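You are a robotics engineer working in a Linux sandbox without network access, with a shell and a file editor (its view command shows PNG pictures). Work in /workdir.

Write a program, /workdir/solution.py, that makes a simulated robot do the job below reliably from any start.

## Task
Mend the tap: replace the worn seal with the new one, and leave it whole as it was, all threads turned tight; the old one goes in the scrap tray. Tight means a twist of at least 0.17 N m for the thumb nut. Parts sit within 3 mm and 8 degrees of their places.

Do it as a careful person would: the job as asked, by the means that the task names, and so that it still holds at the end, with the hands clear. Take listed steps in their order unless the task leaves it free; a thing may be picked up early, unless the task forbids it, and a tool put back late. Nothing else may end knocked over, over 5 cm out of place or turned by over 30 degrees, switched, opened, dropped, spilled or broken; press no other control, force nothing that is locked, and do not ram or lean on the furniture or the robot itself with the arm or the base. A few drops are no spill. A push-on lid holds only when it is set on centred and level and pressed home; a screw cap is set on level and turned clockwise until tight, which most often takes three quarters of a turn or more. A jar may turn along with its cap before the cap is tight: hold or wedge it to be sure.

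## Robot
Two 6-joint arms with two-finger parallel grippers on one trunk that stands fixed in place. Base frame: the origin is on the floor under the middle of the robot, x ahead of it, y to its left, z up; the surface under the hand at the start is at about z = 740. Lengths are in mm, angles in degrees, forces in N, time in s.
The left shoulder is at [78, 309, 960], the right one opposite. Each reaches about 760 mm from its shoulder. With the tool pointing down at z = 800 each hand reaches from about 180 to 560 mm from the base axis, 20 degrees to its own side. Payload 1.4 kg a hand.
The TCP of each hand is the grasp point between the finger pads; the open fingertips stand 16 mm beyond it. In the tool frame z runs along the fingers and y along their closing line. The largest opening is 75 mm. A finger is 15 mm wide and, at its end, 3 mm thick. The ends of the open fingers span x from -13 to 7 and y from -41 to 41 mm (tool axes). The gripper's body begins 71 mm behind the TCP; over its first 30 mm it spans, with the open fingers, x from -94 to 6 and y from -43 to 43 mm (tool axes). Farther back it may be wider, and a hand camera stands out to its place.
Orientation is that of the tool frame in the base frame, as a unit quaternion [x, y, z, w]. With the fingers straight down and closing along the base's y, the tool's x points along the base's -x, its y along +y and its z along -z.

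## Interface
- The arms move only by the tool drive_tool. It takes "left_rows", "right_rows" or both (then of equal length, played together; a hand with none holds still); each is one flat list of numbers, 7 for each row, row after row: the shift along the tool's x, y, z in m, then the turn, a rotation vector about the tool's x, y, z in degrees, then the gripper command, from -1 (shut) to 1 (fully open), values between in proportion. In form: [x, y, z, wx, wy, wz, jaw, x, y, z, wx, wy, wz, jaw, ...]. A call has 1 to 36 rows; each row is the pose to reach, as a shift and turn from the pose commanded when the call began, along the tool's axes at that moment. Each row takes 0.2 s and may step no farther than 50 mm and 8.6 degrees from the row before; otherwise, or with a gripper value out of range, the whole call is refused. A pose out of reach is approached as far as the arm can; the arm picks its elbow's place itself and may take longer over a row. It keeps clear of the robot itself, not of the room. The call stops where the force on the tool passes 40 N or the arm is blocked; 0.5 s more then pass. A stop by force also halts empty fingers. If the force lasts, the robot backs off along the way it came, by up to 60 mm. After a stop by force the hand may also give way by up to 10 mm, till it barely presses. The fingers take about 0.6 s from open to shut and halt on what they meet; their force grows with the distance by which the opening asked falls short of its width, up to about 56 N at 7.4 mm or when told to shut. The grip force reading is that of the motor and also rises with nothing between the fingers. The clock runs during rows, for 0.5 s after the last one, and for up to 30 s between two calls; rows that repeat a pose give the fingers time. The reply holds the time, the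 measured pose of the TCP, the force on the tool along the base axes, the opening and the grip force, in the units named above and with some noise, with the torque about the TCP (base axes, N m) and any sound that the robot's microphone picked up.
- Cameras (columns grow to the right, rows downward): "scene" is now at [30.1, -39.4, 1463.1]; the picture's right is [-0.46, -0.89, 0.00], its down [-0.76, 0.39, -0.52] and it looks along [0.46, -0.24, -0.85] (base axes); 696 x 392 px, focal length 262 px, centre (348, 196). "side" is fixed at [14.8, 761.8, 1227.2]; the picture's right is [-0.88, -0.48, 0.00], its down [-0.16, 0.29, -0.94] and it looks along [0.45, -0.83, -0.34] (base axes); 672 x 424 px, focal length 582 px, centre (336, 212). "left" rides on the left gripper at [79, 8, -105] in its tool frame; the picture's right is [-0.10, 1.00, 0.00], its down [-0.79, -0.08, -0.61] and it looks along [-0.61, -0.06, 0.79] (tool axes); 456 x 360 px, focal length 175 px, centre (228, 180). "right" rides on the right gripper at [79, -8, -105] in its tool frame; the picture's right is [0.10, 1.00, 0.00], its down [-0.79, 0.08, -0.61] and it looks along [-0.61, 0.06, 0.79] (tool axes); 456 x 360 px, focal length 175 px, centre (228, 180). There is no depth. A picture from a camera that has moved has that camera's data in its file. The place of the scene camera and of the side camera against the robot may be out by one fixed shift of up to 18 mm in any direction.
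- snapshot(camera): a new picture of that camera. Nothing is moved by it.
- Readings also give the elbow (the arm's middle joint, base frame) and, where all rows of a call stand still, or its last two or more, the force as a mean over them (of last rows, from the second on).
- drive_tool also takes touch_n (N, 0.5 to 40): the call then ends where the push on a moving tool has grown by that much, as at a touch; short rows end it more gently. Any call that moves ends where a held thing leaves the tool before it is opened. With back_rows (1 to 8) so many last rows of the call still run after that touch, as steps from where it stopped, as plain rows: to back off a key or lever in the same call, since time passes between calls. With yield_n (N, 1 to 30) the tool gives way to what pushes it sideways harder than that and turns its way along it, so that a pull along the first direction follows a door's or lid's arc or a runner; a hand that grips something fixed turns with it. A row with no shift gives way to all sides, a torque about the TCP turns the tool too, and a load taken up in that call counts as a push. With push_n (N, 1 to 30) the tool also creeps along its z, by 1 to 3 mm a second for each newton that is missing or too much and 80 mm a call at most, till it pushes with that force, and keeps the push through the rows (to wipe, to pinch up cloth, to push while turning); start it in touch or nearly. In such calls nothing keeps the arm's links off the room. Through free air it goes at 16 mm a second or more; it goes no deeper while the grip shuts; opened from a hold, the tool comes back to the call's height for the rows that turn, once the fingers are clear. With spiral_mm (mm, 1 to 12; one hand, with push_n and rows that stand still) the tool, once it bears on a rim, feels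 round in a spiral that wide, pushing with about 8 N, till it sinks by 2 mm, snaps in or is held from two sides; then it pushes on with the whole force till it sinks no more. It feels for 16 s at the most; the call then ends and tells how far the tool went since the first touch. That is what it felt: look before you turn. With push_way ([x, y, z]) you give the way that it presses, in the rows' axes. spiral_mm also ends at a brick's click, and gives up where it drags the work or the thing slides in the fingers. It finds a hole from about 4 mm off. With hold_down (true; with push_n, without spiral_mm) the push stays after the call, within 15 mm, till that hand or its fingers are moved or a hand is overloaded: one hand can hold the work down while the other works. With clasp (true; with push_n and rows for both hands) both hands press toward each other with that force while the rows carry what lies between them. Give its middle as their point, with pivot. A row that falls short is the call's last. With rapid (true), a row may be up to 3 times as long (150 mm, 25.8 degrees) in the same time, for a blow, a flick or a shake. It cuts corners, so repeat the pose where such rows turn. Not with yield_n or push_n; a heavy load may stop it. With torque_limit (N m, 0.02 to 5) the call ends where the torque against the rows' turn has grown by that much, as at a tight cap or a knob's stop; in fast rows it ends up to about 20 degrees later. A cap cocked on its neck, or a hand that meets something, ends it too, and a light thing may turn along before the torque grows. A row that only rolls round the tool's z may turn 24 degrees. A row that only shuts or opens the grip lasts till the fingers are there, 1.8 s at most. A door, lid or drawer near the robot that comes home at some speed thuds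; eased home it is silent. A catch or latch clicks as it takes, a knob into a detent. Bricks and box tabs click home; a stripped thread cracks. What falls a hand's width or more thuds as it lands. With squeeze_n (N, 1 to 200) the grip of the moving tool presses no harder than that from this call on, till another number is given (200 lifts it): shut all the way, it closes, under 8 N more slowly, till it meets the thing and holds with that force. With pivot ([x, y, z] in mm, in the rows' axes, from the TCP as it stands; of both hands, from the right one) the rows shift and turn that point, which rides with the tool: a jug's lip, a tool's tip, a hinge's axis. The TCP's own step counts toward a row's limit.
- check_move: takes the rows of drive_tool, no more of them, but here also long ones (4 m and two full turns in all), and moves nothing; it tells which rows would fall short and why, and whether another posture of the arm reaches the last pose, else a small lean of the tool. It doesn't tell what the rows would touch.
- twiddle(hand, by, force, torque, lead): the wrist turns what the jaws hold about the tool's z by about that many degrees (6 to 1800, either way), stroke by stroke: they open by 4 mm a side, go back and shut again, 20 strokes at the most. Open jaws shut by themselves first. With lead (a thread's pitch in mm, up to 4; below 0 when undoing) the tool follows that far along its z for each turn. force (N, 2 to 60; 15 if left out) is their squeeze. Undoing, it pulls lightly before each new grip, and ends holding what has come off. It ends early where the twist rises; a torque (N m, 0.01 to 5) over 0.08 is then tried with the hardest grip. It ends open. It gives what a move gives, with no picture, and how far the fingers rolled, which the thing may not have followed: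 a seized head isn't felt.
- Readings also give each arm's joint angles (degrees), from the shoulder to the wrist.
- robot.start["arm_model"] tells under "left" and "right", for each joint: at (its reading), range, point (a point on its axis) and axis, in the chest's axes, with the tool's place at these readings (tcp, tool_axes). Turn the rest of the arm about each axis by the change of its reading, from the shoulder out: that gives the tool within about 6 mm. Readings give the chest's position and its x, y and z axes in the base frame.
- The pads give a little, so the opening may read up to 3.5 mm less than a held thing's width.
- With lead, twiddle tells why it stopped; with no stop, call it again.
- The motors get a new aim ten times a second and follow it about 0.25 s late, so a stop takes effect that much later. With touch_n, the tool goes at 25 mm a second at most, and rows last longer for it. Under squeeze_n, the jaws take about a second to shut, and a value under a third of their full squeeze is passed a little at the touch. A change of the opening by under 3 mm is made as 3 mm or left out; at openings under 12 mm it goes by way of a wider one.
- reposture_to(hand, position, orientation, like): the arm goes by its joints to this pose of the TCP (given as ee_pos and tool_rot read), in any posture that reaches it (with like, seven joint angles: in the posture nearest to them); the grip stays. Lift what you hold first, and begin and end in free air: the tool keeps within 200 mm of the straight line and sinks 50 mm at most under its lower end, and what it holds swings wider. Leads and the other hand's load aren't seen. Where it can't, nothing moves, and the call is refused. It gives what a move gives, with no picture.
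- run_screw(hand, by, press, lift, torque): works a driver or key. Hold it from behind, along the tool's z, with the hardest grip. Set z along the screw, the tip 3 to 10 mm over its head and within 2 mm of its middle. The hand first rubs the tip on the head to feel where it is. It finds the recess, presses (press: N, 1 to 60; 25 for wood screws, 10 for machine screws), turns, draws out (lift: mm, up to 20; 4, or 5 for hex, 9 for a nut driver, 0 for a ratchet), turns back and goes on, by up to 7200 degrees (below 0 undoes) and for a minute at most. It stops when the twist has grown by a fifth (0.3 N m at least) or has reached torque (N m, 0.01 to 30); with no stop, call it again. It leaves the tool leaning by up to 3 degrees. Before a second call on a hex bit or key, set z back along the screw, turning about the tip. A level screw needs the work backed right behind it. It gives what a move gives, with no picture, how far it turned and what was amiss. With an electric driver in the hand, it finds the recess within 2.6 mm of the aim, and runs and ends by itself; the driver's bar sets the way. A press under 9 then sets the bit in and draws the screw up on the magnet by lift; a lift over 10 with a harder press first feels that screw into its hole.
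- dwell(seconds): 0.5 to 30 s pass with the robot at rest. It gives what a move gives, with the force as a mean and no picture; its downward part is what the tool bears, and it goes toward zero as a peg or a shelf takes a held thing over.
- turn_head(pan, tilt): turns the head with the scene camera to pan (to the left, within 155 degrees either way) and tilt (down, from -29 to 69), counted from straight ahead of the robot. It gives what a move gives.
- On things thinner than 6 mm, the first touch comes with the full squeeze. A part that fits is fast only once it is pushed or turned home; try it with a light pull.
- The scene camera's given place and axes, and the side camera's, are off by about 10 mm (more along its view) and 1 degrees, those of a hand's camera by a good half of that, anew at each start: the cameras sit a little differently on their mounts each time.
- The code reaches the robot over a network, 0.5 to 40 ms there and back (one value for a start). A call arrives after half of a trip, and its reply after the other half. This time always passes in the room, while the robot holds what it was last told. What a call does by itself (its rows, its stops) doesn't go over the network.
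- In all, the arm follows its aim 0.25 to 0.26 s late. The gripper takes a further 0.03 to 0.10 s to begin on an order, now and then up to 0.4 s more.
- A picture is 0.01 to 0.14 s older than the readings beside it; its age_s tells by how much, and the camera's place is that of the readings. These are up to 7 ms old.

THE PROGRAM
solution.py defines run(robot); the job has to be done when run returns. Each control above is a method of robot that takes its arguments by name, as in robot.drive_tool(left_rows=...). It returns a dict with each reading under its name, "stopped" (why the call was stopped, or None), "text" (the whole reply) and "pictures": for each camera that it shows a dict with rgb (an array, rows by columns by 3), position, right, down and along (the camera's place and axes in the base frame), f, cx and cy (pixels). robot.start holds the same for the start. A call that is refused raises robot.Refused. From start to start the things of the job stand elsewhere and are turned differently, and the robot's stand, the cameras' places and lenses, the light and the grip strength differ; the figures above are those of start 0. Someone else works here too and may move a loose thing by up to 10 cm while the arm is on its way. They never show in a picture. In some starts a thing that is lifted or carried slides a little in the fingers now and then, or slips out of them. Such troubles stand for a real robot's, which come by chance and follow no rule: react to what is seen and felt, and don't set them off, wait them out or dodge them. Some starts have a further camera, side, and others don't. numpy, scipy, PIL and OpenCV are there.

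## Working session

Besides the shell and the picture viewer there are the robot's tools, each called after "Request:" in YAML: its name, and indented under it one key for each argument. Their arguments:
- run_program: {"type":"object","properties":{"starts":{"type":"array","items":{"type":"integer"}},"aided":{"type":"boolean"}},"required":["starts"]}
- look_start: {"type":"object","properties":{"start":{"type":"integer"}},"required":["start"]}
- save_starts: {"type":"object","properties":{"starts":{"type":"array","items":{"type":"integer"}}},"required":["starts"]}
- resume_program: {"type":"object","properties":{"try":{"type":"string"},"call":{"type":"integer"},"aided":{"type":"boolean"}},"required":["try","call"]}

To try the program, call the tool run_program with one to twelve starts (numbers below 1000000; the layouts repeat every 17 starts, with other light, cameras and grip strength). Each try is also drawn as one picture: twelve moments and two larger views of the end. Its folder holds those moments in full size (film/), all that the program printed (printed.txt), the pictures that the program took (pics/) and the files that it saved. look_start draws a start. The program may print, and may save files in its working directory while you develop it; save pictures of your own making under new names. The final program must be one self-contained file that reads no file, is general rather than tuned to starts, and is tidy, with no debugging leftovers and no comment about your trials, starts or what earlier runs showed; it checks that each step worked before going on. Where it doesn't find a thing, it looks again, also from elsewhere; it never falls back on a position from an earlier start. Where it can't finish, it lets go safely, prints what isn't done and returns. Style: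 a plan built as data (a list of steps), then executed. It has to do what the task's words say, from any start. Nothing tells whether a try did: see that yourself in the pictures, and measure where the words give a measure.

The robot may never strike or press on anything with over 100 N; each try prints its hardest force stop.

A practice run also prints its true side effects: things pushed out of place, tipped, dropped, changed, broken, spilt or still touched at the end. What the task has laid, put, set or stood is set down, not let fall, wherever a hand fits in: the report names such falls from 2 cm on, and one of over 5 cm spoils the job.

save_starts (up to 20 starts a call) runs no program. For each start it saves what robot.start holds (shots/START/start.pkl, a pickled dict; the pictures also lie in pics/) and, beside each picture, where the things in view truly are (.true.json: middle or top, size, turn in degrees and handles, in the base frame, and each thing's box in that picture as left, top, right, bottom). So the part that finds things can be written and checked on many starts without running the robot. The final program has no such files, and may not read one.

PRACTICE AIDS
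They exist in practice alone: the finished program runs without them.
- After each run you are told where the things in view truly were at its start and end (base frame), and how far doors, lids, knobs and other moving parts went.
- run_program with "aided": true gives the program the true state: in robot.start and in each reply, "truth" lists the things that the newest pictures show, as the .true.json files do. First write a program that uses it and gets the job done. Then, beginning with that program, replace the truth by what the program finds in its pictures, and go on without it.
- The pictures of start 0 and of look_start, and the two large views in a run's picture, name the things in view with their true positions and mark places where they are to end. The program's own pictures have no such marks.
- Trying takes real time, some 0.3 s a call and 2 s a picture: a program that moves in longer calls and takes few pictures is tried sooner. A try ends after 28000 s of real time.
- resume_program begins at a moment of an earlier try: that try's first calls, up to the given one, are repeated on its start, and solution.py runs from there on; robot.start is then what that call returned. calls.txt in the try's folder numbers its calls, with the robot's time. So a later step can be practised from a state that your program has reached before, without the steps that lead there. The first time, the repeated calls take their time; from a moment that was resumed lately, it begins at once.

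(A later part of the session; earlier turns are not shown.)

```bash
cd /workdir && cat src/g_job.py; cat build.sh; cat dev/hooks.py
```

```text
# ---------------------------------------------------------------- the job

BENCH = 752.0  # about the height of the board's top, which is then measured
TRAY_FLOOR = 4.0
PITCH = 1.0
THREAD_START = 99.2  # the height at which a nut begins to grip its thread
NUT_GAPE = 34.0
TWIST = 0.33  # N m; the 0.17 that is asked, and room for the joints' friction in the reading


class Thread:
    """Turning a nut on its stud, a quarter turn at a stroke, with the hand of that side."""

    def __init__(self, rig, nut):
        self.rig, self.nut = rig, nut
        self.arm = rig.left if nut.home[1, 3] > 0 else rig.right
        self.low, self.high = (-75, 15) if self.arm is rig.left else (-15, 75)
        self.yaw = self.tilt = self.hold = None
        self.bend = np.zeros(6)  # how the joints' reading errors change for each degree of a stroke
        self.idle = []  # the twist read while the nut runs freely

    @property
    def height(self):
        return self.nut.place[2, 3]

    def choose_tilt(self):
        """Lean the hand as little as its reach allows."""
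        for self.tilt in range(20, 46, 2):
            self.hold = self.nut.kind.hold(0, self.tilt)
            if self.arm.reaches(*(self.hand(yaw, z) for yaw in np.linspace(self.low, self.high, 3) for z in (93, 125))):
                return
        raise Trouble(f'the {self.nut.name} is out of reach')

    def hand(self, yaw, z=None):
        """The hand's pose on the nut, when that is at height z."""
        return self.rig.stand.pose @ flat(*self.nut.home[:2, 3], self.height if z is None else z, yaw) @ self.hold

    def measure(self, doubt=0.7):
        """Look where the hand is, and how high the nut is on its stud."""
        rig, nut = self.rig, self.nut
        for doubt in (doubt, 2.5):
            pic = rig.look(self.arm)
            if pic.score < 0.45:
                raise Lost(rig.stand)
            spread = np.diag(np.square([0.3, 0.3, doubt, 0.1, 0.1, 0.01]))
            T, score = rig.locate(nut, pic, rig.view(self.arm), nut.pose, spread)
            if score > 0.5:
                nut.place = flat(*nut.home[:2, 3], T[2, 3])
                return
        raise Lost(nut)

    def centre(self, yaw):
        """Turn the open fingers to a yaw and bring them evenly round the nut."""
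        if yaw != self.yaw:
            self.play([(NUT_GAPE, yaw)])
        self.measure()
        self.arm.settle(self.hand(yaw), 1.5, 1.5, 4)

    def approach(self, first, last):
        """Bring the open fingers round the nut, and learn the arm's errors along a stroke."""
        self.choose_tilt()
        self.yaw = last
        self.rig.call_up(self.arm)
        self.rig.travel(self.arm, raised(self.hand(last), 28), NUT_GAPE)
        self.measure(2.0)
        self.arm.settle(raised(self.hand(last), 22), 2.0, 4)
        self.arm.move(self.hand(last), step=6, free=False)
        self.centre(last)
        error = self.arm.error.copy()
        self.centre(first)
        self.bend = (self.arm.error - error) / (first - last)

    def play(self, legs, press=0.0, pace=11.3, **options):
        """Play legs of (opening, yaw) in one call: the fingers are set, then the hand turns to that yaw.

        Shut fingers aim lower by press.
        """
        arm, since, start, commands, jaws = self.arm, self.arm.q, self.yaw, [], []
        for jaw, end in legs:
            path = [since]
            for yaw in np.linspace(self.yaw, end, int(abs(end - self.yaw) / pace) + 2)[1:]:
                q = arm.joints(raised(self.hand(yaw), -press * (jaw == 0)), path[-1])
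                if q is None:
                    raise Trouble(f'the {self.nut.name} is out of reach')
                path.append(q - self.bend * (yaw - start))
            leg = [commands[-1] if commands else arm.drive(since, 0)] + arm.lead(path[1:], since)
            commands, jaws, since, self.yaw = commands + leg, jaws + [jaw] * len(leg), path[-1], end
        arm.send(commands + commands[-1:], jaws + jaws[-1:], rapid=True, **options)
        self.rig.state[arm.errors] += self.bend * (self.yaw - start)

    def stroke(self, first, last, squeeze):
        """Turn the nut, taking a new grip unless the hand is at the first yaw."""
        self.play([(NUT_GAPE, first)] * int(self.yaw != first) + [(0, last)], press=1.0, squeeze_n=squeeze)
        if self.arm.opening < self.nut.kind.width - 6:
            raise Lost(self.nut)
        self.nut.place[2, 3] = np.clip(self.height + PITCH * (last - first) / 360, self.nut.home[2, 3], THREAD_START)

    def pull(self):
        """Pull lightly at the nut; gives whether it came off."""
        arm, before = self.arm, self.arm.pose
        for arm.load in (0.4, 2.5, 5.0):
            arm.move(raised(before, 14), step=5, free=False)
            if gap(arm.pose, before)[2] > 8:
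                self.nut.put(arm.pose @ inv(before) @ self.nut.pose, arm)
                arm.load = self.nut.kind.weight
                return True
        arm.load = 0.0
        arm.move(raised(before, -1), step=5, free=False)
        return False

    def undo(self):
        """Turn the nut off; it ends in the fingers."""
        self.approach(self.low, self.high)
        for count in range(1, 45):
            self.stroke(self.low, self.high, 200)
            lifted = gap(self.arm.pose, self.hand(self.high))[2] > 3.5
            if (lifted or self.height > THREAD_START - 0.1) and self.pull():
                return
            if count % 7 == 0:
                self.centre(self.low)
        raise Trouble(f'the {self.nut.name} does not come off')

    def start(self):
        """Give a held nut, which has just been set on its stud, its first turn."""
        nut, arm = self.nut, self.arm
        hold = inv(nut.place)
        self.hold, self.yaw = flat(0, 0, 0, -yaw_of(hold)) @ hold, self.high
        arm.load = 0.0
        nut.place, nut.holder = flat(*nut.home[:2, 3], THREAD_START), self.rig.stand
        self.stroke(self.high, self.low, nut.kind.squeeze)
        self.hold = nut.kind.hold(0, self.tilt)
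        self.centre(self.high)

    def run_down(self):
        """Run the nut down with a light grip, which slips once it is seated."""
        for count in range(1, 50):
            self.stroke(self.high, self.low, 25)
            self.idle.append(self.arm.torque[2])
            if count % 7 == 0 or self.height < self.nut.home[2, 3] + 0.1:
                self.centre(self.high)
                if self.height < self.nut.home[2, 3] + 0.5 or self.idle[-1] > np.median(self.idle) + 0.15:
                    return
        raise Trouble(f'the {self.nut.name} does not run down')

    def tighten(self):
        """Turn the nut with the hardest grip, a little at a time, till the twist is there."""
        for _ in range(10):
            for yaw in np.arange(self.high - 7.5, self.low - 1, -7.5):
                self.play([(0, yaw)], press=1.0, squeeze_n=200)
                if self.arm.torque[2] > np.median(self.idle) + TWIST:
                    return
            self.centre(self.high)
        raise Trouble(f'the {self.nut.name} does not get tight')

    def leave(self):
        """Let go, check that the nut is down on the flange, and rise off it."""
        self.arm.grip(NUT_GAPE)
        self.measure()
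        self.arm.move(raised(self.arm.pose, 35), step=8)
        if self.height > self.nut.home[2, 3] + 2:
            raise Trouble(f'the {self.nut.name} is not down on the flange')


class Mender(Hands):
    """The steps of the job. Each may be begun again after trouble, and goes on from what is known by then."""

    def __init__(self, robot):
        super().__init__(robot)
        self.threads = {part: Thread(self, part) for part in self.parts.values() if part.kind is KINDS['nut']}

    def survey(self, _):
        for arm in self.arms:
            arm.reset(self.resting(arm))
        pic, view = self.overview()
        board = pic.read @ view
        self.state[self.BOARD_AT] = *board[:3, 3], yaw_of(board)
        if not self.find(self.stand, pic, view):
            raise Trouble('the tap is not in sight')
        unseen = [part for part in (self.tray, self.parts['new seal']) if not self.find(part, pic, view)]
        for arm in (self.right, self.left):
            self.call_up(arm)
            for place in (-100, arm.sign * 190, 100), (-75, arm.sign * 160, 50):
                arm.move(hand_pose(place, 0, 10), step=30, turn=8)
                self.calibrate(arm, self.snapshot(arm.side))
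                self.look(arm)
        for part in unseen:
            self.seek(part)

    def parking(self, part):
        x, y = part.kind.parking
        return {arm: self.spots(part, (x, y * arm.sign))[:25] for arm in self.arms}

    def put_aside(self, part):
        """Set a held part on a free place of the board."""
        arm = part.holder
        goal = self.fitting(part, arm, inv(part.place), self.parking(part)[arm], Relief(self.others(part), 6))
        if goal is None:
            raise Trouble(f'there is no room for the {part.name}')
        self.set_down(part, goal)

    def fetch(self, part, goals, **options):
        """Take a part in such a way that it can be put at one of the goals; gives that goal, or None."""
        for _ in range(4):
            plan = self.plan(part, goals(), **options)
            if plan is None:
                return None
            if self.take(part, *plan[:2]):
                return plan[2]
        raise Lost(part)

    def bring(self, part, goals, **options):
        """Fetch a part for its goal; where no hand can do that, it is first put where one can."""
        goal = self.fetch(part, goals, **options)
        if goal is None:
            place, holder, stops = part.place, part.holder, []
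            for spot in self.spots(part, (-80, -self.board[1, 3]))[:60:3]:
                part.put(spot, None)
                stops += [spot] * (len(stops) < 5 and self.plan(part, goals(), **options) is not None)
            part.place, part.holder = place, holder
            stop = self.fetch(part, lambda: dict.fromkeys(self.arms, stops))
            if stop is not None:
                self.set_down(part, stop)
                goal = self.fetch(part, goals, **options)
        if goal is None:
            raise Trouble(f'the {part.name} is out of reach')
        return goal

    def insert(self, part, goal, sink):
        """Set a held part on the studs or in its seat; goal is its pose there, in the stand's frame."""
        arm = part.holder

        def hand(z, shift=(0, 0)):
            return self.stand.pose @ flat(*(goal[:2, 3] + shift), z, yaw_of(goal)) @ inv(part.place)

        self.inspect(part)
        self.travel(arm, hand(part.entry + 14))
        for attempt in range(10):
            shift = 0.4 * attempt ** 0.7 * np.array([np.cos(2.4 * attempt), np.sin(2.4 * attempt)])
            for _ in range(4):
                self.inspect(part, 1.0)
                before = arm.pose
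                aimed = arm.settle(arm.swung(hand(part.entry, shift), 4), 0.5, 1.5, 0.5 if part.kind.turns else 3, part.place[:3, 3])
                if aimed and norm(gap(arm.pose, before)[:3]) < 3:
                    break
            arm.dip(part.pose[2, 3] - part.entry + 7)
            self.inspect(part, 1.0)
            if part.pose[2, 3] < part.entry - sink:
                return hand
            self.inspect(part, 1.0, part.entry)
            arm.move(arm.swung(arm.pose, 6), step=4, free=False)
        raise Trouble(f'the {part.name} does not go on')

    def seated(self, part):
        return part.holder is self.stand and part.place[2, 3] < part.home[2, 3] + 1.5

    # ---- the steps

    def unscrew(self, nut):
        if nut.holder is self.stand:
            self.threads[nut].undo()
            self.put_aside(nut)

    def take_off(self, part):
        if part.holder is self.stand:
            goal = self.fetch(part, lambda: self.parking(part))
            if goal is None:
                raise Trouble(f'there is no room for the {part.name}')
            self.set_down(part, goal)

    def scrap(self, part):
        if part.holder is not self.tray:
            goal = self.bring(part, lambda: dict.fromkeys(self.arms, [raised(self.tray.pose, TRAY_FLOOR)]),
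                              tilts=range(10, 31, 5), ignore=self.tray)
            arm, goal = part.holder, inv(self.tray.pose) @ goal
            self.travel(arm, raised(self.tray.pose @ goal, 45) @ inv(part.place))
            self.observe(self.tray, arm, 5)
            self.set_down(part, self.tray.pose @ goal, self.tray)

    def mount(self, part):
        if self.seated(part):
            return
        homes = [part.home @ flat(0, 0, 0, yaw) for yaw in range(0, 360, part.kind.turns or 360)]
        goal = self.bring(part, lambda: dict.fromkeys(self.arms, [self.stand.pose @ home for home in homes]))
        arm = part.holder
        hand = self.insert(part, inv(self.stand.pose) @ goal, min(2.5, 0.5 * (part.entry - part.home[2, 3])))
        arm.move(hand(part.home[2, 3] + 2), step=3, free=False)
        for arm.load in (-1.0, -5.0, -12.0, -20.0, -27.0):
            arm.move(hand(part.home[2, 3] - 2), step=2, free=False)
            self.inspect(part, 1.0)
            if part.pose[2, 3] < part.home[2, 3] + 1.0:
                break
        self.release(part, self.stand)
        self.observe(part, arm, 1)
        if not self.seated(part):
            raise Trouble(f'the {part.name} does not go home')

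    def screw(self, nut):
        thread = self.threads[nut]
        if nut.holder is self.stand:
            thread.approach(thread.high, thread.low)
        else:
            thread.choose_tilt()
            goal = self.bring(nut, lambda: {thread.arm: [self.stand.pose @ nut.home]}, tilts=[thread.tilt],
                              yaws=[yaw_of(self.stand.pose) + thread.high], ignore=self.parts['flange'])
            self.insert(nut, inv(self.stand.pose) @ goal, 2.5)
            thread.start()
        thread.run_down()
        thread.tighten()
        thread.leave()

    def stand_clear(self, _):
        for arm in self.arms:
            self.rest(arm)

    # ---- trouble

    def recover(self, trouble):
        """Get both hands clear and empty, and find again what has been lost."""
        missing = {trouble.part} if isinstance(trouble, Lost) else set()
        for arm in self.arms:
            self.withdraw(arm)
            part = self.load_of(arm)
            if part is not None and not part.gripped:
                part.holder = part.place = None
        for part in self.parts.values():
            if part in missing or part.place is None:
                self.seek(part)
        for part in filter(None, map(self.load_of, self.arms)):
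            self.put_aside(part)

    def attempt(self, action, name):
        """Do a step of the plan, beginning it again after trouble."""
        trouble = None
        for _ in range(5):
            try:
                if trouble:
                    self.recover(trouble)
                return getattr(self, action)(self.parts.get(name))
            except (Trouble, self.robot.Refused) as caught:
                trouble = caught
                print(f'{action} {name}: {trouble}')
        raise trouble


PLAN = [
    ('survey', None),
    ('unscrew', 'left nut'),
    ('unscrew', 'right nut'),
    ('take_off', 'flange'),
    ('take_off', 'body'),
    ('scrap', 'worn seal'),
    ('mount', 'new seal'),
    ('mount', 'body'),
    ('mount', 'flange'),
    ('screw', 'left nut'),
    ('screw', 'right nut'),
    ('stand_clear', None),
]


def run(robot):
    mender = Mender(robot)
    for action, name in PLAN:
        mender.attempt(action, name)


#!/bin/bash
# usage: build.sh extra files...
cd /workdir; cat src/[a-z]_*.py "$@" > solution.py; python3 -m py_compile solution.py


# ======== dev hooks
import pickle, time, base64, traceback
np.set_printoptions(suppress=True, linewidth=220, precision=2)
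LOG, RAW = [], []
class Spy:
    def __init__(s, robot): s.r = robot; s.start = robot.start; s.Refused = robot.Refused; s.last = robot.start; s.truth = robot.start.get('truth'); s.n = 0; s.time = robot.start.get('time', 0)
    def __getattr__(s, name):
        f = getattr(s.r, name)
        def call(**kw):
            r = f(**kw); s.n += 1
            if name != 'snapshot': s.last = r; s.time = r.get('time', s.time)
            if 'truth' in r: s.truth = r['truth']
            if r.get('stopped'): print('   STOPPED', s.n, r['stopped'])
            for l in r['text'].split('\n'):
                if name != 'snapshot' and not l.startswith(('time', 'left', 'right', 'chest', 'head')): print('   TEXT', s.n, l)
            return r
        return call
def say(rig, *a): print(f'[{rig.robot.n} {rig.robot.time:.0f}s]', *a)
TRUE = {'left nut': 'thumb nut', 'right nut': 'thumb nut', 'flange': 'nozzle flange', 'body': 'valve body', 'stand': 'tap stand', 'tray': 'scrap tray'}
def true_of(rig, part, T):
    c = [t for t in rig.robot.truth or [] if t['name'] == TRUE.get(part.name, part.name)]
    b = [t for t in (rig.robot.truth or []) + (rig.robot.start.get('truth') or []) if t['name'] == 'green parts board']
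    if not c or not b or T is None: return ''
    mid = {'body': (-5.5, -16, 17), 'flange': (0, 0, 29), 'stand': (0, 0, 52), 'tray': (0, 0, 14)}.get(part.name, (0, 0, 8 if 'nut' in part.name else 6))
    d = min(((np.array(t['centre']) - b[0]['centre'] - (0, 0, 6) - apply(T, mid), t) for t in c), key=lambda x: norm(x[0]))
    return f"true-est {d[0].round(1)} yaw {d[1]['yaw'] + 90:.0f} tilt {d[1]['tilt']}"
def wrap(cls, name, after):
    f = getattr(cls, name)
    def g(self, *a, **k):
        pre = self.pose if isinstance(self, Arm) else a[0].pose if a and isinstance(a[0], Arm) else None
        n0 = getattr(self, 'robot', None) and self.robot.n
        r = f(self, *a, **k); after(self, r, pre, n0, *a, **k); return r
    setattr(cls, name, g)
def keep(rig, side, pic, view, tag):
    arm = getattr(rig, side, rig.left)
    LOG.append(dict(tag=tag, n=rig.robot.n, side=side, rgb=pic.rgb, read=pic.read, focal=pic.focal, centre=pic.centre, view=view, mount=arm.mount, opening=arm.opening, q=arm.q.copy(), state=rig.state.copy(),
                    parts={k: p.pose.copy() for k, p in rig.parts.items() if p.place is not None}, truth=rig.robot.truth, hands={a.side: (a.pose, a.opening) for a in (rig.left, rig.right)}))
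def on_look(rig, pic, pre, n0, arm):
    keep(rig, arm.side, pic, rig.view(arm), STEP[0])
    say(rig, f'look#{len(LOG) - 1}', arm.side[0], 'jump', gap(arm.pose, pre)[:3].round(1), [(round(float(f.score), 2), f.count) for f in pic.fits], 'stand', rig.state[16:].round(1))
def on_locate(rig, r, pre, n0, part, pic, view, guess, spread, *m):
    if sys._getframe(2).f_code.co_name == 'search': return
    T, score = r
    if LOG and LOG[-1]['rgb'] is pic.rgb: LOG[-1]['parts'][part.name] = T
    say(rig, '  ', part.name, T[:3, 3].round(1), rotvec(T).round(1), 'moved', gap(T, guess)[:3].round(1), 'score', round(score, 2), true_of(rig, part, T))
def on_search(rig, r, pre, n0, part, pic, view): say(rig, 'SEARCH', part.name, r[0] is not None and r[0][:3, 3].round(1), round(r[1], 2), true_of(rig, part, r[0]))
def on_settle(arm, r, pre, n0, goal, within, height, yaw=2, point=(0, 0, 0), **k):
    o = pose(point); say(arm.rig, '   settle', r, arm.robot.n - n0, 'from', gap(pre @ o, goal @ o)[:3].round(1), 'to', gap(arm.pose @ o, goal @ o).round(1))
def on_move(arm, r, pre, n0, *poses, **k): say(arm.rig, '   move', arm.side[0], poses[-1][:3, 3].round(0), 'miss', gap(arm.pose, poses[-1]).round(1), 'F', arm.force, 'load', arm.load)
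def on_send(arm, r, pre, n0, commands, jaws, **o):
    RAW.append(dict(side=arm.side, n=arm.robot.n, cmds=np.array(commands), q=arm.q.copy(), way=arm.way.copy(), force=arm.force, torque=arm.torque, opening=arm.opening, trail=arm.trail.copy(), load=arm.load, pose=arm.pose))
def on_play(th, r, pre, n0, legs, **o):
    a = th.arm; say(th.rig, '   stroke', gap(a.pose, th.hand(legs[-1][1])).round(1), a.opening, a.robot.last[a.side + '_grip_force'], 'Tz', a.torque[2], 'z', round(th.nut.place[2, 3], 1))
def on_plan(rig, r, pre, n0, part, *a, **k): say(rig, 'PLAN', part.name, r and (r[0].side, 'yaw', round(yaw_of(part.pose @ r[1])), 'tilt', round(180 - lean_of(r[1])), 'goal', r[2][:3, 3], round(yaw_of(r[2])), 'hand yaw', round(yaw_of(r[2] @ r[1]))))
import sys
STEP = ['']
wrap(Rig, 'look', on_look); wrap(Rig, 'locate', on_locate); wrap(Rig, 'search', on_search); wrap(Arm, 'settle', on_settle); wrap(Arm, 'move', on_move); wrap(Arm, 'send', on_send); wrap(Thread, 'play', on_play); wrap(Hands, 'plan', on_plan); wrap(Mender, 'recover', lambda rig, r, pre, n0, t: say(rig, 'RECOVERED', t))
wrap(Arm, 'grip', lambda arm, r, pre, n0, jaw, **k: say(arm.rig, '   grip', jaw, arm.opening, arm.robot.last[arm.side + '_grip_force'], 'shift', gap(arm.pose, pre)[:3].round(1)))
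wrap(Arm, 'dip', lambda arm, r, pre, n0, d: say(arm.rig, '   DIP', round(d, 1), gap(arm.pose, pre).round(1), 'F', arm.force))
wrap(Rig, 'calibrate', lambda rig, f, pre, n0, arm, pic: (keep(rig, arm.side, pic, rig.view(arm), 'cal'), say(rig, 'mount', gap(inv(arm.mount_read) @ arm.mount, np.eye(4)), round(f, 2))))
wrap(Hands, 'overview', lambda rig, r, pre, n0, *a, **k: (keep(rig, 'scene', r[0], r[1], 'overview'), say(rig, 'overview', (r[0].read @ r[1])[:3, 3], rotvec(r[0].read @ r[1]))))
def checkpoint(rig, k):
    S = dict(k=k, state=rig.state, spread=rig.spread, n=rig.robot.n, arms={a.side: {k: v for k, v in vars(a).items() if k not in ('rig', 'robot')} for a in (rig.left, rig.right)},
             threads={p.name: {k: v for k, v in vars(t).items() if k not in ('rig', 'nut', 'arm')} for p, t in rig.threads.items()},
             parts={k: dict(place=p.place, holder=p.holder and (getattr(p.holder, 'side', None) or p.holder.name)) for k, p in rig.parts.items()}, start={k: v for k, v in rig.robot.start.items()if k != 'pictures'})
    pickle.dump(S, open(f'ck_{k}.pkl', 'wb'))
def restore(spy):
    S = pickle.loads(base64.b64decode(BLOB)); Arm0 = Arm.__init__
    def init(a, rig, side, index): vars(a).update(S['arms'][side]); a.rig, a.robot = rig, rig.robot
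    Arm.__init__ = init; spy.start = S['start']; rig = Mender(spy); spy.n = S['n']; rig.spread = S['spread']; rig.believe(S['state'])
    for k, d in S['parts'].items():
        if k != 'stand': rig.parts[k].place, rig.parts[k].holder = d['place'], d['holder'] and getattr(rig, d['holder'])
    for p, t in rig.threads.items(): vars(t).update(S['threads'][p.name])
    return rig, S['k']
def run(robot):
    spy = Spy(robot); t0 = time.time()
    rig, first = restore(spy) if 'BLOB' in globals() else (Mender(spy), 0)
    try:
        for k, (action, name) in list(enumerate(PLAN))[first:globals().get('LAST', 99)]:
            checkpoint(rig, k); STEP[0] = f'{action} {name}'; say(rig, '=====', k, action, name, 'real', round(time.time() - t0))
            rig.attempt(action, name) if hasattr(rig, 'attempt') else getattr(rig, action)(rig.parts.get(name))
        checkpoint(rig, k + 1)
        if 'extra' in globals(): extra(rig)
    except Exception: print(traceback.format_exc()[-700:])
    finally:
        pickle.dump(LOG, open('log.pkl', 'wb')); pickle.dump(RAW, open('raw.pkl', 'wb')); say(rig, 'END real', round(time.time() - t0)); print(' ' * 3000 + '.')
```

```bash
cd /workdir && ls runs | tail -12 && grep -n "=====" runs/020_start24/printed.txt && awk '/===== 6/{f=1} f' runs/020_start24/printed.txt | cut -c1-200 | head -150
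```

```text
018_start5
018_start7
019_start3
019_start9
020_start17
020_start18
020_start20
020_start24
020_start25
020_start26
020_start28
020_start33
1:[0 0s] ===== 0 survey None real 0
19:[17 23s] ===== 1 unscrew left nut real 39
90:[77 188s] ===== 2 unscrew right nut real 406
187:[151 376s] ===== 3 take_off flange real 724
218:[175 410s] ===== 4 take_off body real 766
250:[197 448s] ===== 5 scrap worn seal real 802
289:[223 485s] ===== 6 mount new seal real 838
[223 485s] ===== 6 mount new seal real 838
[223 485s] PLAN new seal ('left', 'yaw', -13, 'tilt', 20, 'goal', array([-0.2 , -0.04, 46.  ]), -42, 'hand yaw', -55)
[224 487s]    move r [  -2. -266.   56.] miss [ 1.1  0.1  1.   0.  -0.4 -0. ] F [-0.8 -0.3 -4.4] load 0.0
[225 490s]    move r [-125. -377.  218.] miss [ 0.5  0.9  0.7 -0.  -0.3 -0. ] F [-0.5  2.8 -3.9] load 0.0
[226 494s]    move l [ 17. 216.  40.] miss [-2.4  0.7 -1.6  0.1  0.2  0. ] F [1.3 0.6 3.2] load 0.0
[227 494s] look#56 l jump [1.  0.9 0.3] [(1.0, 68), (0.82, 200)] stand [-0.1 -0.   0.2]
[227 494s]    new seal [ 19.1 215.2  -0.1] [-0. -0.  0.] moved [ 1.2 -0.2 -0.1] score 0.97 true-est [-0.1 -1.2  0.1] yaw 53 tilt 0
[228 495s]    move l [ 18. 215.  26.] miss [ 0.6  0.6  0.7  0.1 -0.2  0.1] F [0.2 0.5 3.9] load 0.0
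[229 495s] look#57 l jump [ 0.6  0.  -0.3] [(1.0, 62), (0.86, 155)] stand [-0.  -0.   0.2]
[229 495s]    new seal [ 19.4 215.2  -0.2] [-0. -0. -0.] moved [ 0.3 -0.  -0.1] score 0.97 true-est [-0.4 -1.2  0.2] yaw 53 tilt 0
[229 495s]    settle True 0 from [0.9 0.6 0.5] to [ 0.9  0.6  0.5  0.  -0.2  0.1]
[230 497s]    move l [ 19. 215.  19.] miss [ 0.9  0.6  0.4  0.  -0.1  0.1] F [0.6 0.4 4.1] load 0.0
[231 497s] look#58 l jump [ 0.1 -0.1 -0.5] [(0.93, 61), (0.84, 141)] stand [ 0.  -0.1  0.2]
[231 497s]    new seal [ 19.5 215.2  -0.2] [ 0. -0. -0.] moved [ 0.1  0.1 -0. ] score 0.9 true-est [-0.5 -1.2  0.2] yaw 53 tilt 0
[233 499s]    settle True 2 from [-1.1  1.   0. ] to [ 0.6  0.3  0.4 -0.1  0.2  0.5]
[236 503s]    settle False 3 from [ 2.5 -0.2  4.3] to [ 0.2  0.5 -0.6  0.   0.3  0.2]
[237 505s]    grip 0 35.1 35.9 shift [0.2 0.1 0.1]
[238 505s] look#59 l jump [ 0.4 -0.1 -0.2] [(1.0, 48), (0.75, 132)] stand [ 0.1 -0.1  0.2]
[238 505s]    new seal [ 19.8 215.7  -0.2] [-0.1 -0.7 -0. ] moved [-0.3 -0.  -0. ] score 0.98 true-est [-0.7 -0.7  0.2] yaw 53 tilt 0
[239 507s]    move l [ 20. 216.  34.] miss [ 2.4 -0.5  1.3 -0.1 -0.4  0. ] F [-0.4 -0.1 -4. ] load 0
[240 509s]    move l [ 20. 216.  38.] miss [ 2.5 -0.6  2.5 -0.1 -0.5  0. ] F [-1.2  0.  -5. ] load 0
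[241 509s] look#60 l jump [ 0.1 -0.1  0.1] [(1.0, 68), (0.82, 181)] stand [ 0.2 -0.2  0.2]
[241 509s]    new seal [ 22.6 215.   26.2] [-0.2 -1.2 -0. ] moved [ 0.1 -0.  -0.2] score 0.98 true-est [-0.5 -1.   0.8] yaw 53 tilt 1
[242 511s]    move l [ 22. 215. 131.] miss [ 1.7 -0.4  1.6 -0.1 -0.5  0. ] F [ 0.  -0.4 -2.9] load 0
[243 515s]    move l [-0.  0. 77.] miss [-2.1  0.5 -1.1  0.2  0.1 -0.3] F [-0.6  0.4  2.4] load 0
[244 515s] look#61 l jump [-0.7  0.7 -1.8] [(0.99, 90), (0.9, 378)] stand [ 0.  -0.2  0.1]
[244 515s]    new seal [-3.   1.  59.6] [  0.6   0.4 -42.6] moved [-0.  -0.1 -0.1] score 0.94 true-est [-0.1  1.   0.4] yaw 10 tilt 1
[250 522s]    settle False 6 from [-3.8  2.1  7.1] to [ 0.4 -0.6  0.   0.5  0.3  3.4]
[251 522s] look#62 l jump [-0.5 -0.4 -0.4] [(1.0, 81), (0.89, 358)] stand [-0.1 -0.2 -0. ]
[251 522s]    new seal [ 0.8 -2.2 52. ] [  0.2   0.  -39. ] moved [ 0.  -0.1 -0.1] score 0.94 true-est [0.2 1.2 0. ] yaw 14 tilt 1
[257 529s]    settle False 6 from [ 0.1 -1.1 -0.4] to [-0.6  0.4  0.1  1.1  0.  -1.6]
[258 529s] look#63 l jump [ 0.4  0.5 -0.1] [(1.0, 88), (0.9, 362)] stand [-0.2 -0.2 -0. ]
[258 529s]    new seal [ 0.5 -0.2 52.4] [  1.   -0.1 -44.1] moved [ 0. -0. -0.] score 0.94 true-est [0.5 0.3 0.6] yaw 8 tilt 1
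[259 530s]    settle True 1 from [-0.   0.9  0. ] to [ 0.   0.5  0.1  1.2 -0.1 -2.5]
[260 532s]    DIP 11.0 [-1.2  1.  -4.9  0.4  0.5  0. ] F [-4.5  4.5  2.8]
[261 532s] look#64 l jump [ 0.1 -0.2  0.3] [(0.99, 83), (0.87, 392)] stand [-0.3 -0.3 -0. ]
[261 532s]    new seal [-0.8  0.4 47.8] [  1.3   0.7 -45. ] moved [-0.1  0.1 -0.1] score 0.88 true-est [0.8 0.7 0.2] yaw 7 tilt 2
[262 532s] look#65 l jump [-0.  -0.1 -0. ] [(1.0, 83), (0.87, 392)] stand [-0.4 -0.3 -0. ]
[262 532s]    new seal [-1.   0.9 48.4] [  1.4   0.7 -45. ] moved [-0.2  0.5 -0.1] score 0.81 true-est [ 1.   0.3 -0.4] yaw 7 tilt 2
[262 532s]    new seal [-1.3  1.3 48.5] [  1.7   1.2 -45. ] moved [-0.5  0.9 -0. ] score 0.83 true-est [ 1.2 -0.1 -0.5] yaw 7 tilt 2
[263 534s]    move l [ 1. -1. 68.] miss [-1.3  1.1 -5.3  0.5  0.5 -0. ] F [ 1.2 -0.7 -5.5] load 0
[264 534s] look#66 l jump [-0.2  0.1 -0.4] [(1.0, 83), (0.86, 392)] stand [-0.4 -0.3 -0. ]
[264 534s]    new seal [-1.1  1.  48.4] [  1.5   0.8 -45. ] moved [-0.   0.  -0.1] score 0.87 true-est [ 1.1  0.2 -0.4] yaw 7 tilt 2
[270 541s]    settle False 6 from [-1.2  1.8 -4. ] to [-0.3  0.7  0.6  1.5  0.3 -1.8]
[271 541s] look#67 l jump [0.3 0.  0.2] [(0.99, 89), (0.91, 365)] stand [-0.4 -0.3 -0. ]
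[271 541s]    new seal [ 0.2 -0.4 53.3] [  1.    0.1 -44.2] moved [ 0.2 -0.2 -0. ] score 0.93 true-est [ 0.8  0.5 -0.3] yaw 8 tilt 1
[272 542s]    settle True 1 from [0.1 0.5 0.8] to [-0.   0.1  1.   1.2  0.2 -1.3]
[273 544s]    DIP 12.0 [-1.2  1.  -5.3  0.4  0.5  0. ] F [-4.3  3.4  3. ]
[274 544s] look#68 l jump [-0.1  0.1  0. ] [(0.99, 83), (0.89, 384)] stand [-0.4 -0.3 -0. ]
[274 544s]    new seal [-1.5  0.5 48. ] [  1.1   1.  -43.7] moved [-0.1  0.  -0.2] score 0.9 true-est [0.5 0.7 0. ] yaw 9 tilt 2
[275 544s] look#69 l jump [-0.  0.  0.] [(1.0, 83), (0.9, 384)] stand [-0.5 -0.3 -0. ]
[275 544s]    new seal [-1.7  0.8 48.4] [  1.1   1.  -43.8] moved [-0.1  0.3 -0. ] score 0.89 true-est [ 0.6  0.4 -0.4] yaw 9 tilt 2
[276 545s]    move l [ 0. -1. 68.] miss [-1.4  1.2 -5.1  0.5  0.6  0. ] F [-0.7  1.9 -5.7] load 0
[277 545s] look#70 l jump [-0.1  0.  -0.5] [(1.0, 84), (0.85, 385)] stand [-0.5 -0.4 -0. ]
[277 545s]    new seal [-1.7  0.9 48.6] [  1.2   1.2 -43.7] moved [ 0.   0.  -0.1] score 0.89 true-est [ 0.7  0.3 -0.6] yaw 9 tilt 2
[283 552s]    settle False 6 from [-2.1  2.8 -3.8] to [ 2.9 -2.4  5.8  0.3 -0.1  1.1]
[284 552s] look#71 l jump [ 0.  -0.4  0.1] [(1.0, 85), (0.9, 346)] stand [-0.5 -0.4 -0. ]
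[284 552s]    new seal [ 3.4 -5.1 58.3] [  0.   -0.7 -41.4] moved [ 0.2 -0.3 -0.1] score 0.96 true-est [ 0.6  0.  -0.3] yaw 11 tilt 0
[286 555s]    settle True 2 from [ 3.1 -3.1  5.9] to [ 0.1 -0.2 -0.9  1.   0.6  0.6]
[287 555s] look#72 l jump [-0.2  0.1 -0.4] [(1.0, 85), (0.9, 356)] stand [-0.5 -0.5 -0. ]
[287 555s]    new seal [ 0.3 -2.2 51.1] [  0.5   0.4 -41.9] moved [ 0.  -0.2 -0.1] score 0.91 true-est [ 0.7  1.3 -0.1] yaw 11 tilt 1
[287 555s]    settle True 0 from [ 0.  -0.2 -1.4] to [ 0.  -0.2 -1.4  0.9  0.5  0.5]
[288 557s]    DIP 9.6 [-0.5  0.4 -2.3  0.2  0.2  0. ] F [-8.3  5.9  3.4]
[289 557s] look#73 l jump [ 0.1 -0.1  0.1] [(0.99, 85), (0.9, 364)] stand [-0.5 -0.6 -0. ]
[289 557s]    new seal [-0.1 -1.8 48.8] [  0.6   0.6 -41.9] moved [ 0.  0. -0.] score 0.94 true-est [1.  0.9 0.2] yaw 11 tilt 1
[290 557s] look#74 l jump [-0.  -0.   0.1] [(0.98, 85), (0.9, 364)] stand [-0.5 -0.6 -0. ]
[290 557s]    new seal [ 0.  -2.2 48.6] [  0.6   0.6 -41.9] moved [ 0.1 -0.3  0. ] score 0.89 true-est [1.  1.3 0.4] yaw 11 tilt 1
[291 558s]    move l [ 1. -3. 69.] miss [ 0.8 -0.7  1.6 -0.1 -0.2 -0. ] F [-1.3  1.7 -4. ] load 0
[292 558s] look#75 l jump [ 0.   0.  -0.3] [(1.0, 87), (0.89, 351)] stand [-0.5 -0.6 -0.1]
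[292 558s]    new seal [ 2.5 -4.3 55.8] [  0.2  -0.5 -41.9] moved [ 0.  -0.1  0. ] score 0.98 true-est [0.5 1.3 0.2] yaw 11 tilt 0
[298 565s]    settle False 6 from [ 1.7 -3.5  3.4] to [ 0.1  0.2  1.4  1.4  0.  -1.7]
[299 565s] look#76 l jump [ 0.3 -0.1  0.2] [(1.0, 89), (0.89, 356)] stand [-0.5 -0.7 -0. ]
[299 565s]    new seal [ 1.3 -0.8 54. ] [  1.   -0.2 -44.3] moved [ 0.1 -0.1  0. ] score 0.93 true-est [ 0.8  0.9 -0. ] yaw 8 tilt 2
[302 569s]    settle True 3 from [0.5 0.1 1.6] to [ 0.2 -0.1  0.4  1.1  0.1 -1.4]
[303 570s]    DIP 11.3 [-1.2  0.9 -5.   0.4  0.5 -0. ] F [-7.5  5.7  3.4]
[304 570s] look#77 l jump [0.  0.1 0.1] [(1.0, 84), (0.89, 378)] stand [-0.5 -0.7 -0. ]
[304 570s]    new seal [-0.4  0.1 47.8] [  1.1   0.8 -43.9] moved [-0.1  0.  -0.1] score 0.88 true-est [0.4 1.  0.2] yaw 9 tilt 2
[305 570s] look#78 l jump [-0.  -0.   0.1] [(1.0, 83), (0.89, 380)] stand [-0.5 -0.7 -0. ]
[305 570s]    new seal [-0.7  0.6 48.4] [  1.2   0.9 -43.9] moved [-0.2  0.5 -0.1] score 0.91 true-est [ 0.6  0.5 -0.4] yaw 9 tilt 2
[306 572s]    move l [ 1. -1. 68.] miss [-1.3  1.1 -4.9  0.5  0.5  0. ] F [ 0.6 -1.4 -5.9] load 0
[307 572s] look#79 l jump [-0.3  0.3 -0.7] [(1.0, 84), (0.88, 379)] stand [-0.6 -0.7 -0. ]
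[307 572s]    new seal [-0.8  0.7 48.5] [  1.3   1.1 -43.9] moved [-0.  -0.  -0.1] score 0.88 true-est [ 0.7  0.4 -0.5] yaw 9 tilt 2
[313 579s]    settle False 6 from [ 0.1  2.4 -3.9] to [ 0.5 -0.3  2.9  1.   0.7 -1.2]
[314 579s] look#80 l jump [-0.1  0.   0.2] [(1.0, 87), (0.91, 362)] stand [-0.6 -0.7 -0. ]
[314 579s]    new seal [-0.4 -2.1 55.5] [  0.5   0.5 -43.6] moved [ 0.1 -0.2 -0.1] score 0.93 true-est [ 1.3  1.2 -0.5] yaw 9 tilt 1
[320 586s]    settle False 6 from [ 0.5 -0.4  3. ] to [ 0.2 -0.1  1.3  1.1  0.8 -1.2]
[321 586s] look#81 l jump [ 0.2 -0.   0.1] [(1.0, 87), (0.86, 364)] stand [-0.6 -0.8 -0. ]
[321 586s]    new seal [-0.3 -2.1 53.7] [  0.5   0.6 -43.6] moved [ 0.1 -0.1 -0.1] score 0.91 true-est [1.3 1.2 0.3] yaw 9 tilt 1
[327 594s]    settle False 6 from [ 0.5 -0.3  1.3] to [ 0.8 -0.6  1.3  0.9  1.   0.8]
[328 594s] look#82 l jump [-0.3 -0.1 -0.1] [(1.0, 87), (0.92, 359)] stand [-0.6 -0.8 -0. ]
[328 594s]    new seal [-0.3 -2.6 53.5] [  0.2   0.8 -41.6] moved [ 0.  -0.1 -0.1] score 0.94 true-est [1.2 1.7 0.5] yaw 11 tilt 2
[334 601s]    settle False 6 from [ 0.6 -0.7  1.1] to [ 0.7 -0.6  1.3  1.   1.2  0.5]
[335 602s]    DIP 12.2 [-1.6  1.3 -6.9  0.5  0.7  0. ] F [-8.3  6.5  2.4]
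[336 602s] look#83 l jump [ 0.5 -0.   0.5] [(1.0, 82), (0.9, 376)] stand [-0.6 -0.9 -0. ]
[336 602s]    new seal [-1.5 -1.  47.2] [  0.8   1.9 -41.9] moved [-0.1  0.1 -0.1] score 0.92 true-est [1.3 1.1 0.8] yaw 10 tilt 3
[337 604s]    move l [-1. -0. 63.] miss [-0.1 -0.5  0.4  0.5  0.2 -0. ] F [ 8.7 -6.6 -1.3] load 0
[338 605s]    move l [-1. -0. 59.] miss [-0.3 -0.6  4.   0.3  0.1 -0.3] F [ 7.6 -6.3  0.6] load -1.0
[339 605s] look#84 l jump [-0.1  0.5 -0.5] [(0.99, 86), (0.89, 376)] stand [-0.6 -0.9 -0. ]
[339 605s]    new seal [-1.4 -0.9 47.4] [  0.3   0.4 -42.7] moved [-0.1 -0.  -0. ] score 0.88 true-est [1.3 1.  0.6] yaw 10 tilt 1
[340 607s]    move l [-1. -0. 59.] miss [-0.9  0.   2.6  0.4  0.3 -0.3] F [ 6.1 -5.   5.2] load -5.0
[341 607s] look#85 l jump [ 0.5 -0.3  0.7] [(0.96, 83), (0.88, 376)] stand [-0.7 -0.9 -0. ]
[341 607s]    new seal [-1.4 -1.1 47.1] [  0.3   0.6 -42.7] moved [-0.   0.  -0.1] score 0.85 true-est [1.4 1.1 0.9] yaw 10 tilt 1
[341 607s]    new seal [-1.3 -1.2 46.9] [  0.4   0.8 -42.7] moved [ 0.  -0.1 -0.3] score 0.82 true-est [1.3 1.3 1.1] yaw 10 tilt 1
[342 608s]    move l [-1. -0. 59.] miss [-1.2  0.4  1.4  0.3  0.1 -0.3] F [ 1.5 -1.7 11.2] load -12.0
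[343 608s] look#86 l jump [ 0.8 -0.8  1.7] [(1.0, 81), (0.89, 374)] stand [-0.6 -0.9 -0. ]
[343 608s]    new seal [-1.2 -1.3 47.1] [  0.1   0.1 -42.7] moved [ 0.  -0.   0.1] score 0.79 true-est [1.2 1.3 0.9] yaw 10 tilt 1
[343 608s]    new seal [-1.4 -1.1 47.1] [  0.4   0.5 -42.7] moved [-0.1  0.1  0. ] score 0.79 true-est [1.3 1.2 0.9] yaw 10 tilt 1
[344 610s]    move l [-1. -0. 59.] miss [-3.   1.8 -5.1  0.9  0.9 -0.2] F [-2.9  2.2 26.9] load -20.0
[345 610s] look#87 l jump [ 2.8 -2.2  6. ] [(1.0, 75), (0.92, 375)] stand [-0.6 -1.  -0. ]
[345 610s]    new seal [-1.  -1.5 45.2] [ -0.1   0.1 -42.7] moved [ 0.1 -0.2  0.3] score 0.77 true-est [1.  1.5 0.8] yaw 9 tilt 0
[345 610s]    new seal [-1.1 -1.3 45.5] [ -0.2  -0.1 -42.7] moved [0.  0.  0.6] score 0.82 true-est [1.1 1.3 0.5] yaw 9 tilt 0
[346 613s]    grip 52 51.8 0.1 shift [ 2.4 -2.7  7.8]
[347 614s]    move l [ 1. -4. 83.] miss [ 3.1 -2.6  6.7 -0.7 -0.9 -0. ] F [-1.4  0.5 -2.9] load 0.0
[348 614s] look#88 l jump [-4.2  2.1 -8.7] [(0.99, 94), (0.89, 404)] stand [-0.6 -1.  -0. ]
[348 614s]    new seal [ 1.1 -4.2 53.2] [  0.   -0.  -42.7] moved [-0.3 -0.  -0.2] score 0.52 true-est [-1.1  4.2 -7.2] yaw 9 tilt 0
mount new seal: the new seal does not go home
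[349 616s]    grip 51.8 51.8 0.1 shift [ 0.1 -0.1  0.1]
[350 618s]    move l [  0.  -4. 160.] miss [ 1.4 -1.2  3.2 -0.4 -0.5  0. ] F [-2.1  1.4 -4.1] load 0.0
[351 620s]    grip 52.5 52.5 0.0 shift [ 3.2 -1.4  6.2]
[351 620s] RECOVERED the new seal does not go home
[351 620s] PLAN new seal ('left', 'yaw', -40, 'tilt', 20, 'goal', array([-0.6 , -0.98, 46.  ]), -58, 'hand yaw', -55)
[352 622s]    move l [ 1. -4. 93.] miss [ 2.2 -0.3 -1.7 -0.1 -0.2  0.1] F [-0.1  1.3  2.5] load 0.0
[353 622s] look#89 l jump [-0.8 -0.8 -0.3] [(1.0, 79), (0.92, 379)] stand [-0.4 -1.  -0. ]
[353 622s]    new seal [ 1.4 -3.8 53.1] [ -0.   -0.  -42.7] moved [-0.3  0.4 -0.3] score 0.5 true-est [-1.4  3.8 -7.1] yaw 9 tilt 0
[354 623s]    move l [ 1. -4. 79.] miss [ 0.9 -1.  -0.  -0.1  0.   0.2] F [ 2.4 -0.6  3.3] load 0.0
[355 623s] look#90 l jump [ 0.4  0.1 -0.3] [(1.0, 77), (0.88, 366)] stand [-0.3 -1.1 -0. ]
[355 623s]    new seal [ 1.6 -4.1 53.2] [  0.   -0.  -42.7] moved [-0.2  0.1 -0.2] score 0.57 true-est [-1.6  4.1 -7.2] yaw 9 tilt 0
[355 623s]    settle True 0 from [ 1.3 -1.1 -0.1] to [ 1.3 -1.1 -0.1 -0.   0.   0.1]
[356 625s]    move l [ 1. -4. 72.] miss [ 0.7 -0.8  0.7 -0.1 -0.2  0.1] F [ 1.9 -0.3  3.3] load 0.0
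[357 625s] look#91 l jump [ 0.1  0.1 -0.3] [(1.0, 76), (0.86, 362)] stand [-0.2 -1.1 -0. ]
[357 625s]    new seal [ 1.6 -4.2 53.2] [  0.    0.  -42.7] moved [-0.1 -0.1  0. ] score 0.0 true-est [-1.6  4.2 -7.2] yaw 9 tilt 0
[357 625s]    settle True 0 from [-0.2  0.1  0.4] to [-0.2  0.1  0.4  0.2  0.2  0.1]
[360 629s]    settle False 3 from [ 0.7 -0.6  4.3] to [ 0.1 -0.1  1.5  0.2  0.2  0. ]
[361 631s]    grip 0 0.0 42.4 shift [ 0.1 -0.1  0.1]
mount new seal: the fingers missed the new seal
[362 632s]    grip 34.0 34.0 0.0 shift [0. 0. 0.]
[363 636s]    move l [  1.  -4. 160.] miss [ 0.9 -0.7  4.5 -0.4 -0.5  0. ] F [ 2.1 -1.2 -2.2] load 0.0
[364 637s]    grip 52.5 52.5 0.0 shift [-0.5  0.1 -0.5]
[364 637s] RECOVERED the fingers missed the new seal
[364 637s] PLAN new seal ('left', 'yaw', -40, 'tilt', 20, 'goal', array([-0.23, -1.12, 46.  ]), -58, 'hand yaw', -55)
[365 639s]    move l [ 1. -4. 93.] miss [-0.   0.  -1.1 -0.  -0.1  0. ] F [ 0.8 -0.6  2.7] load 0.0
[366 639s] look#92 l jump [-0.3  0.2 -0.1] [(1.0, 79), (0.91, 384)] stand [-0.1 -1.1 -0. ]
[366 639s]    new seal [ 1.8 -3.8 53.1] [ -0.   -0.  -42.7] moved [ 0.   0.4 -0.1] score 0.38 true-est [-1.8  3.8 -7.1] yaw 9 tilt 0
[367 640s]    move l [ 1. -4. 79.] miss [-0.2 -0.  -0.8  0.2  0.2  0. ] F [-1.   0.5  3.7] load 0.0
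[368 640s] look#93 l jump [-0.1  0.1 -0.8] [(1.0, 77), (0.87, 367)] stand [-0.1 -1.2 -0. ]
[368 640s]    new seal [ 1.9 -4.1 53.2] [ -0.    0.  -42.7] moved [ 0.1  0.2 -0. ] score 0.0 true-est [-1.9  4.  -7.2] yaw 9 tilt 0
[368 640s]    settle True 0 from [-0.3  0.2 -1.6] to [-0.3  0.2 -1.6  0.2  0.3  0. ]
[369 642s]    move l [ 1. -4. 72.] miss [ 1.5 -1.4  0.9 -0.1 -0.1  0. ] F [ 0.8 -1.2  2.8] load 0.0
[370 642s] look#94 l jump [ 0.   0.  -0.3] [(1.0, 75), (0.88, 362)] stand [-0.1 -1.2 -0. ]
[370 642s]    new seal [ 1.9 -4.1 53.2] [ -0.    0.  -42.7] moved [0.1 0.1 0. ] score 0.0 true-est [-1.9  4.1 -7.2] yaw 9 tilt 0
```

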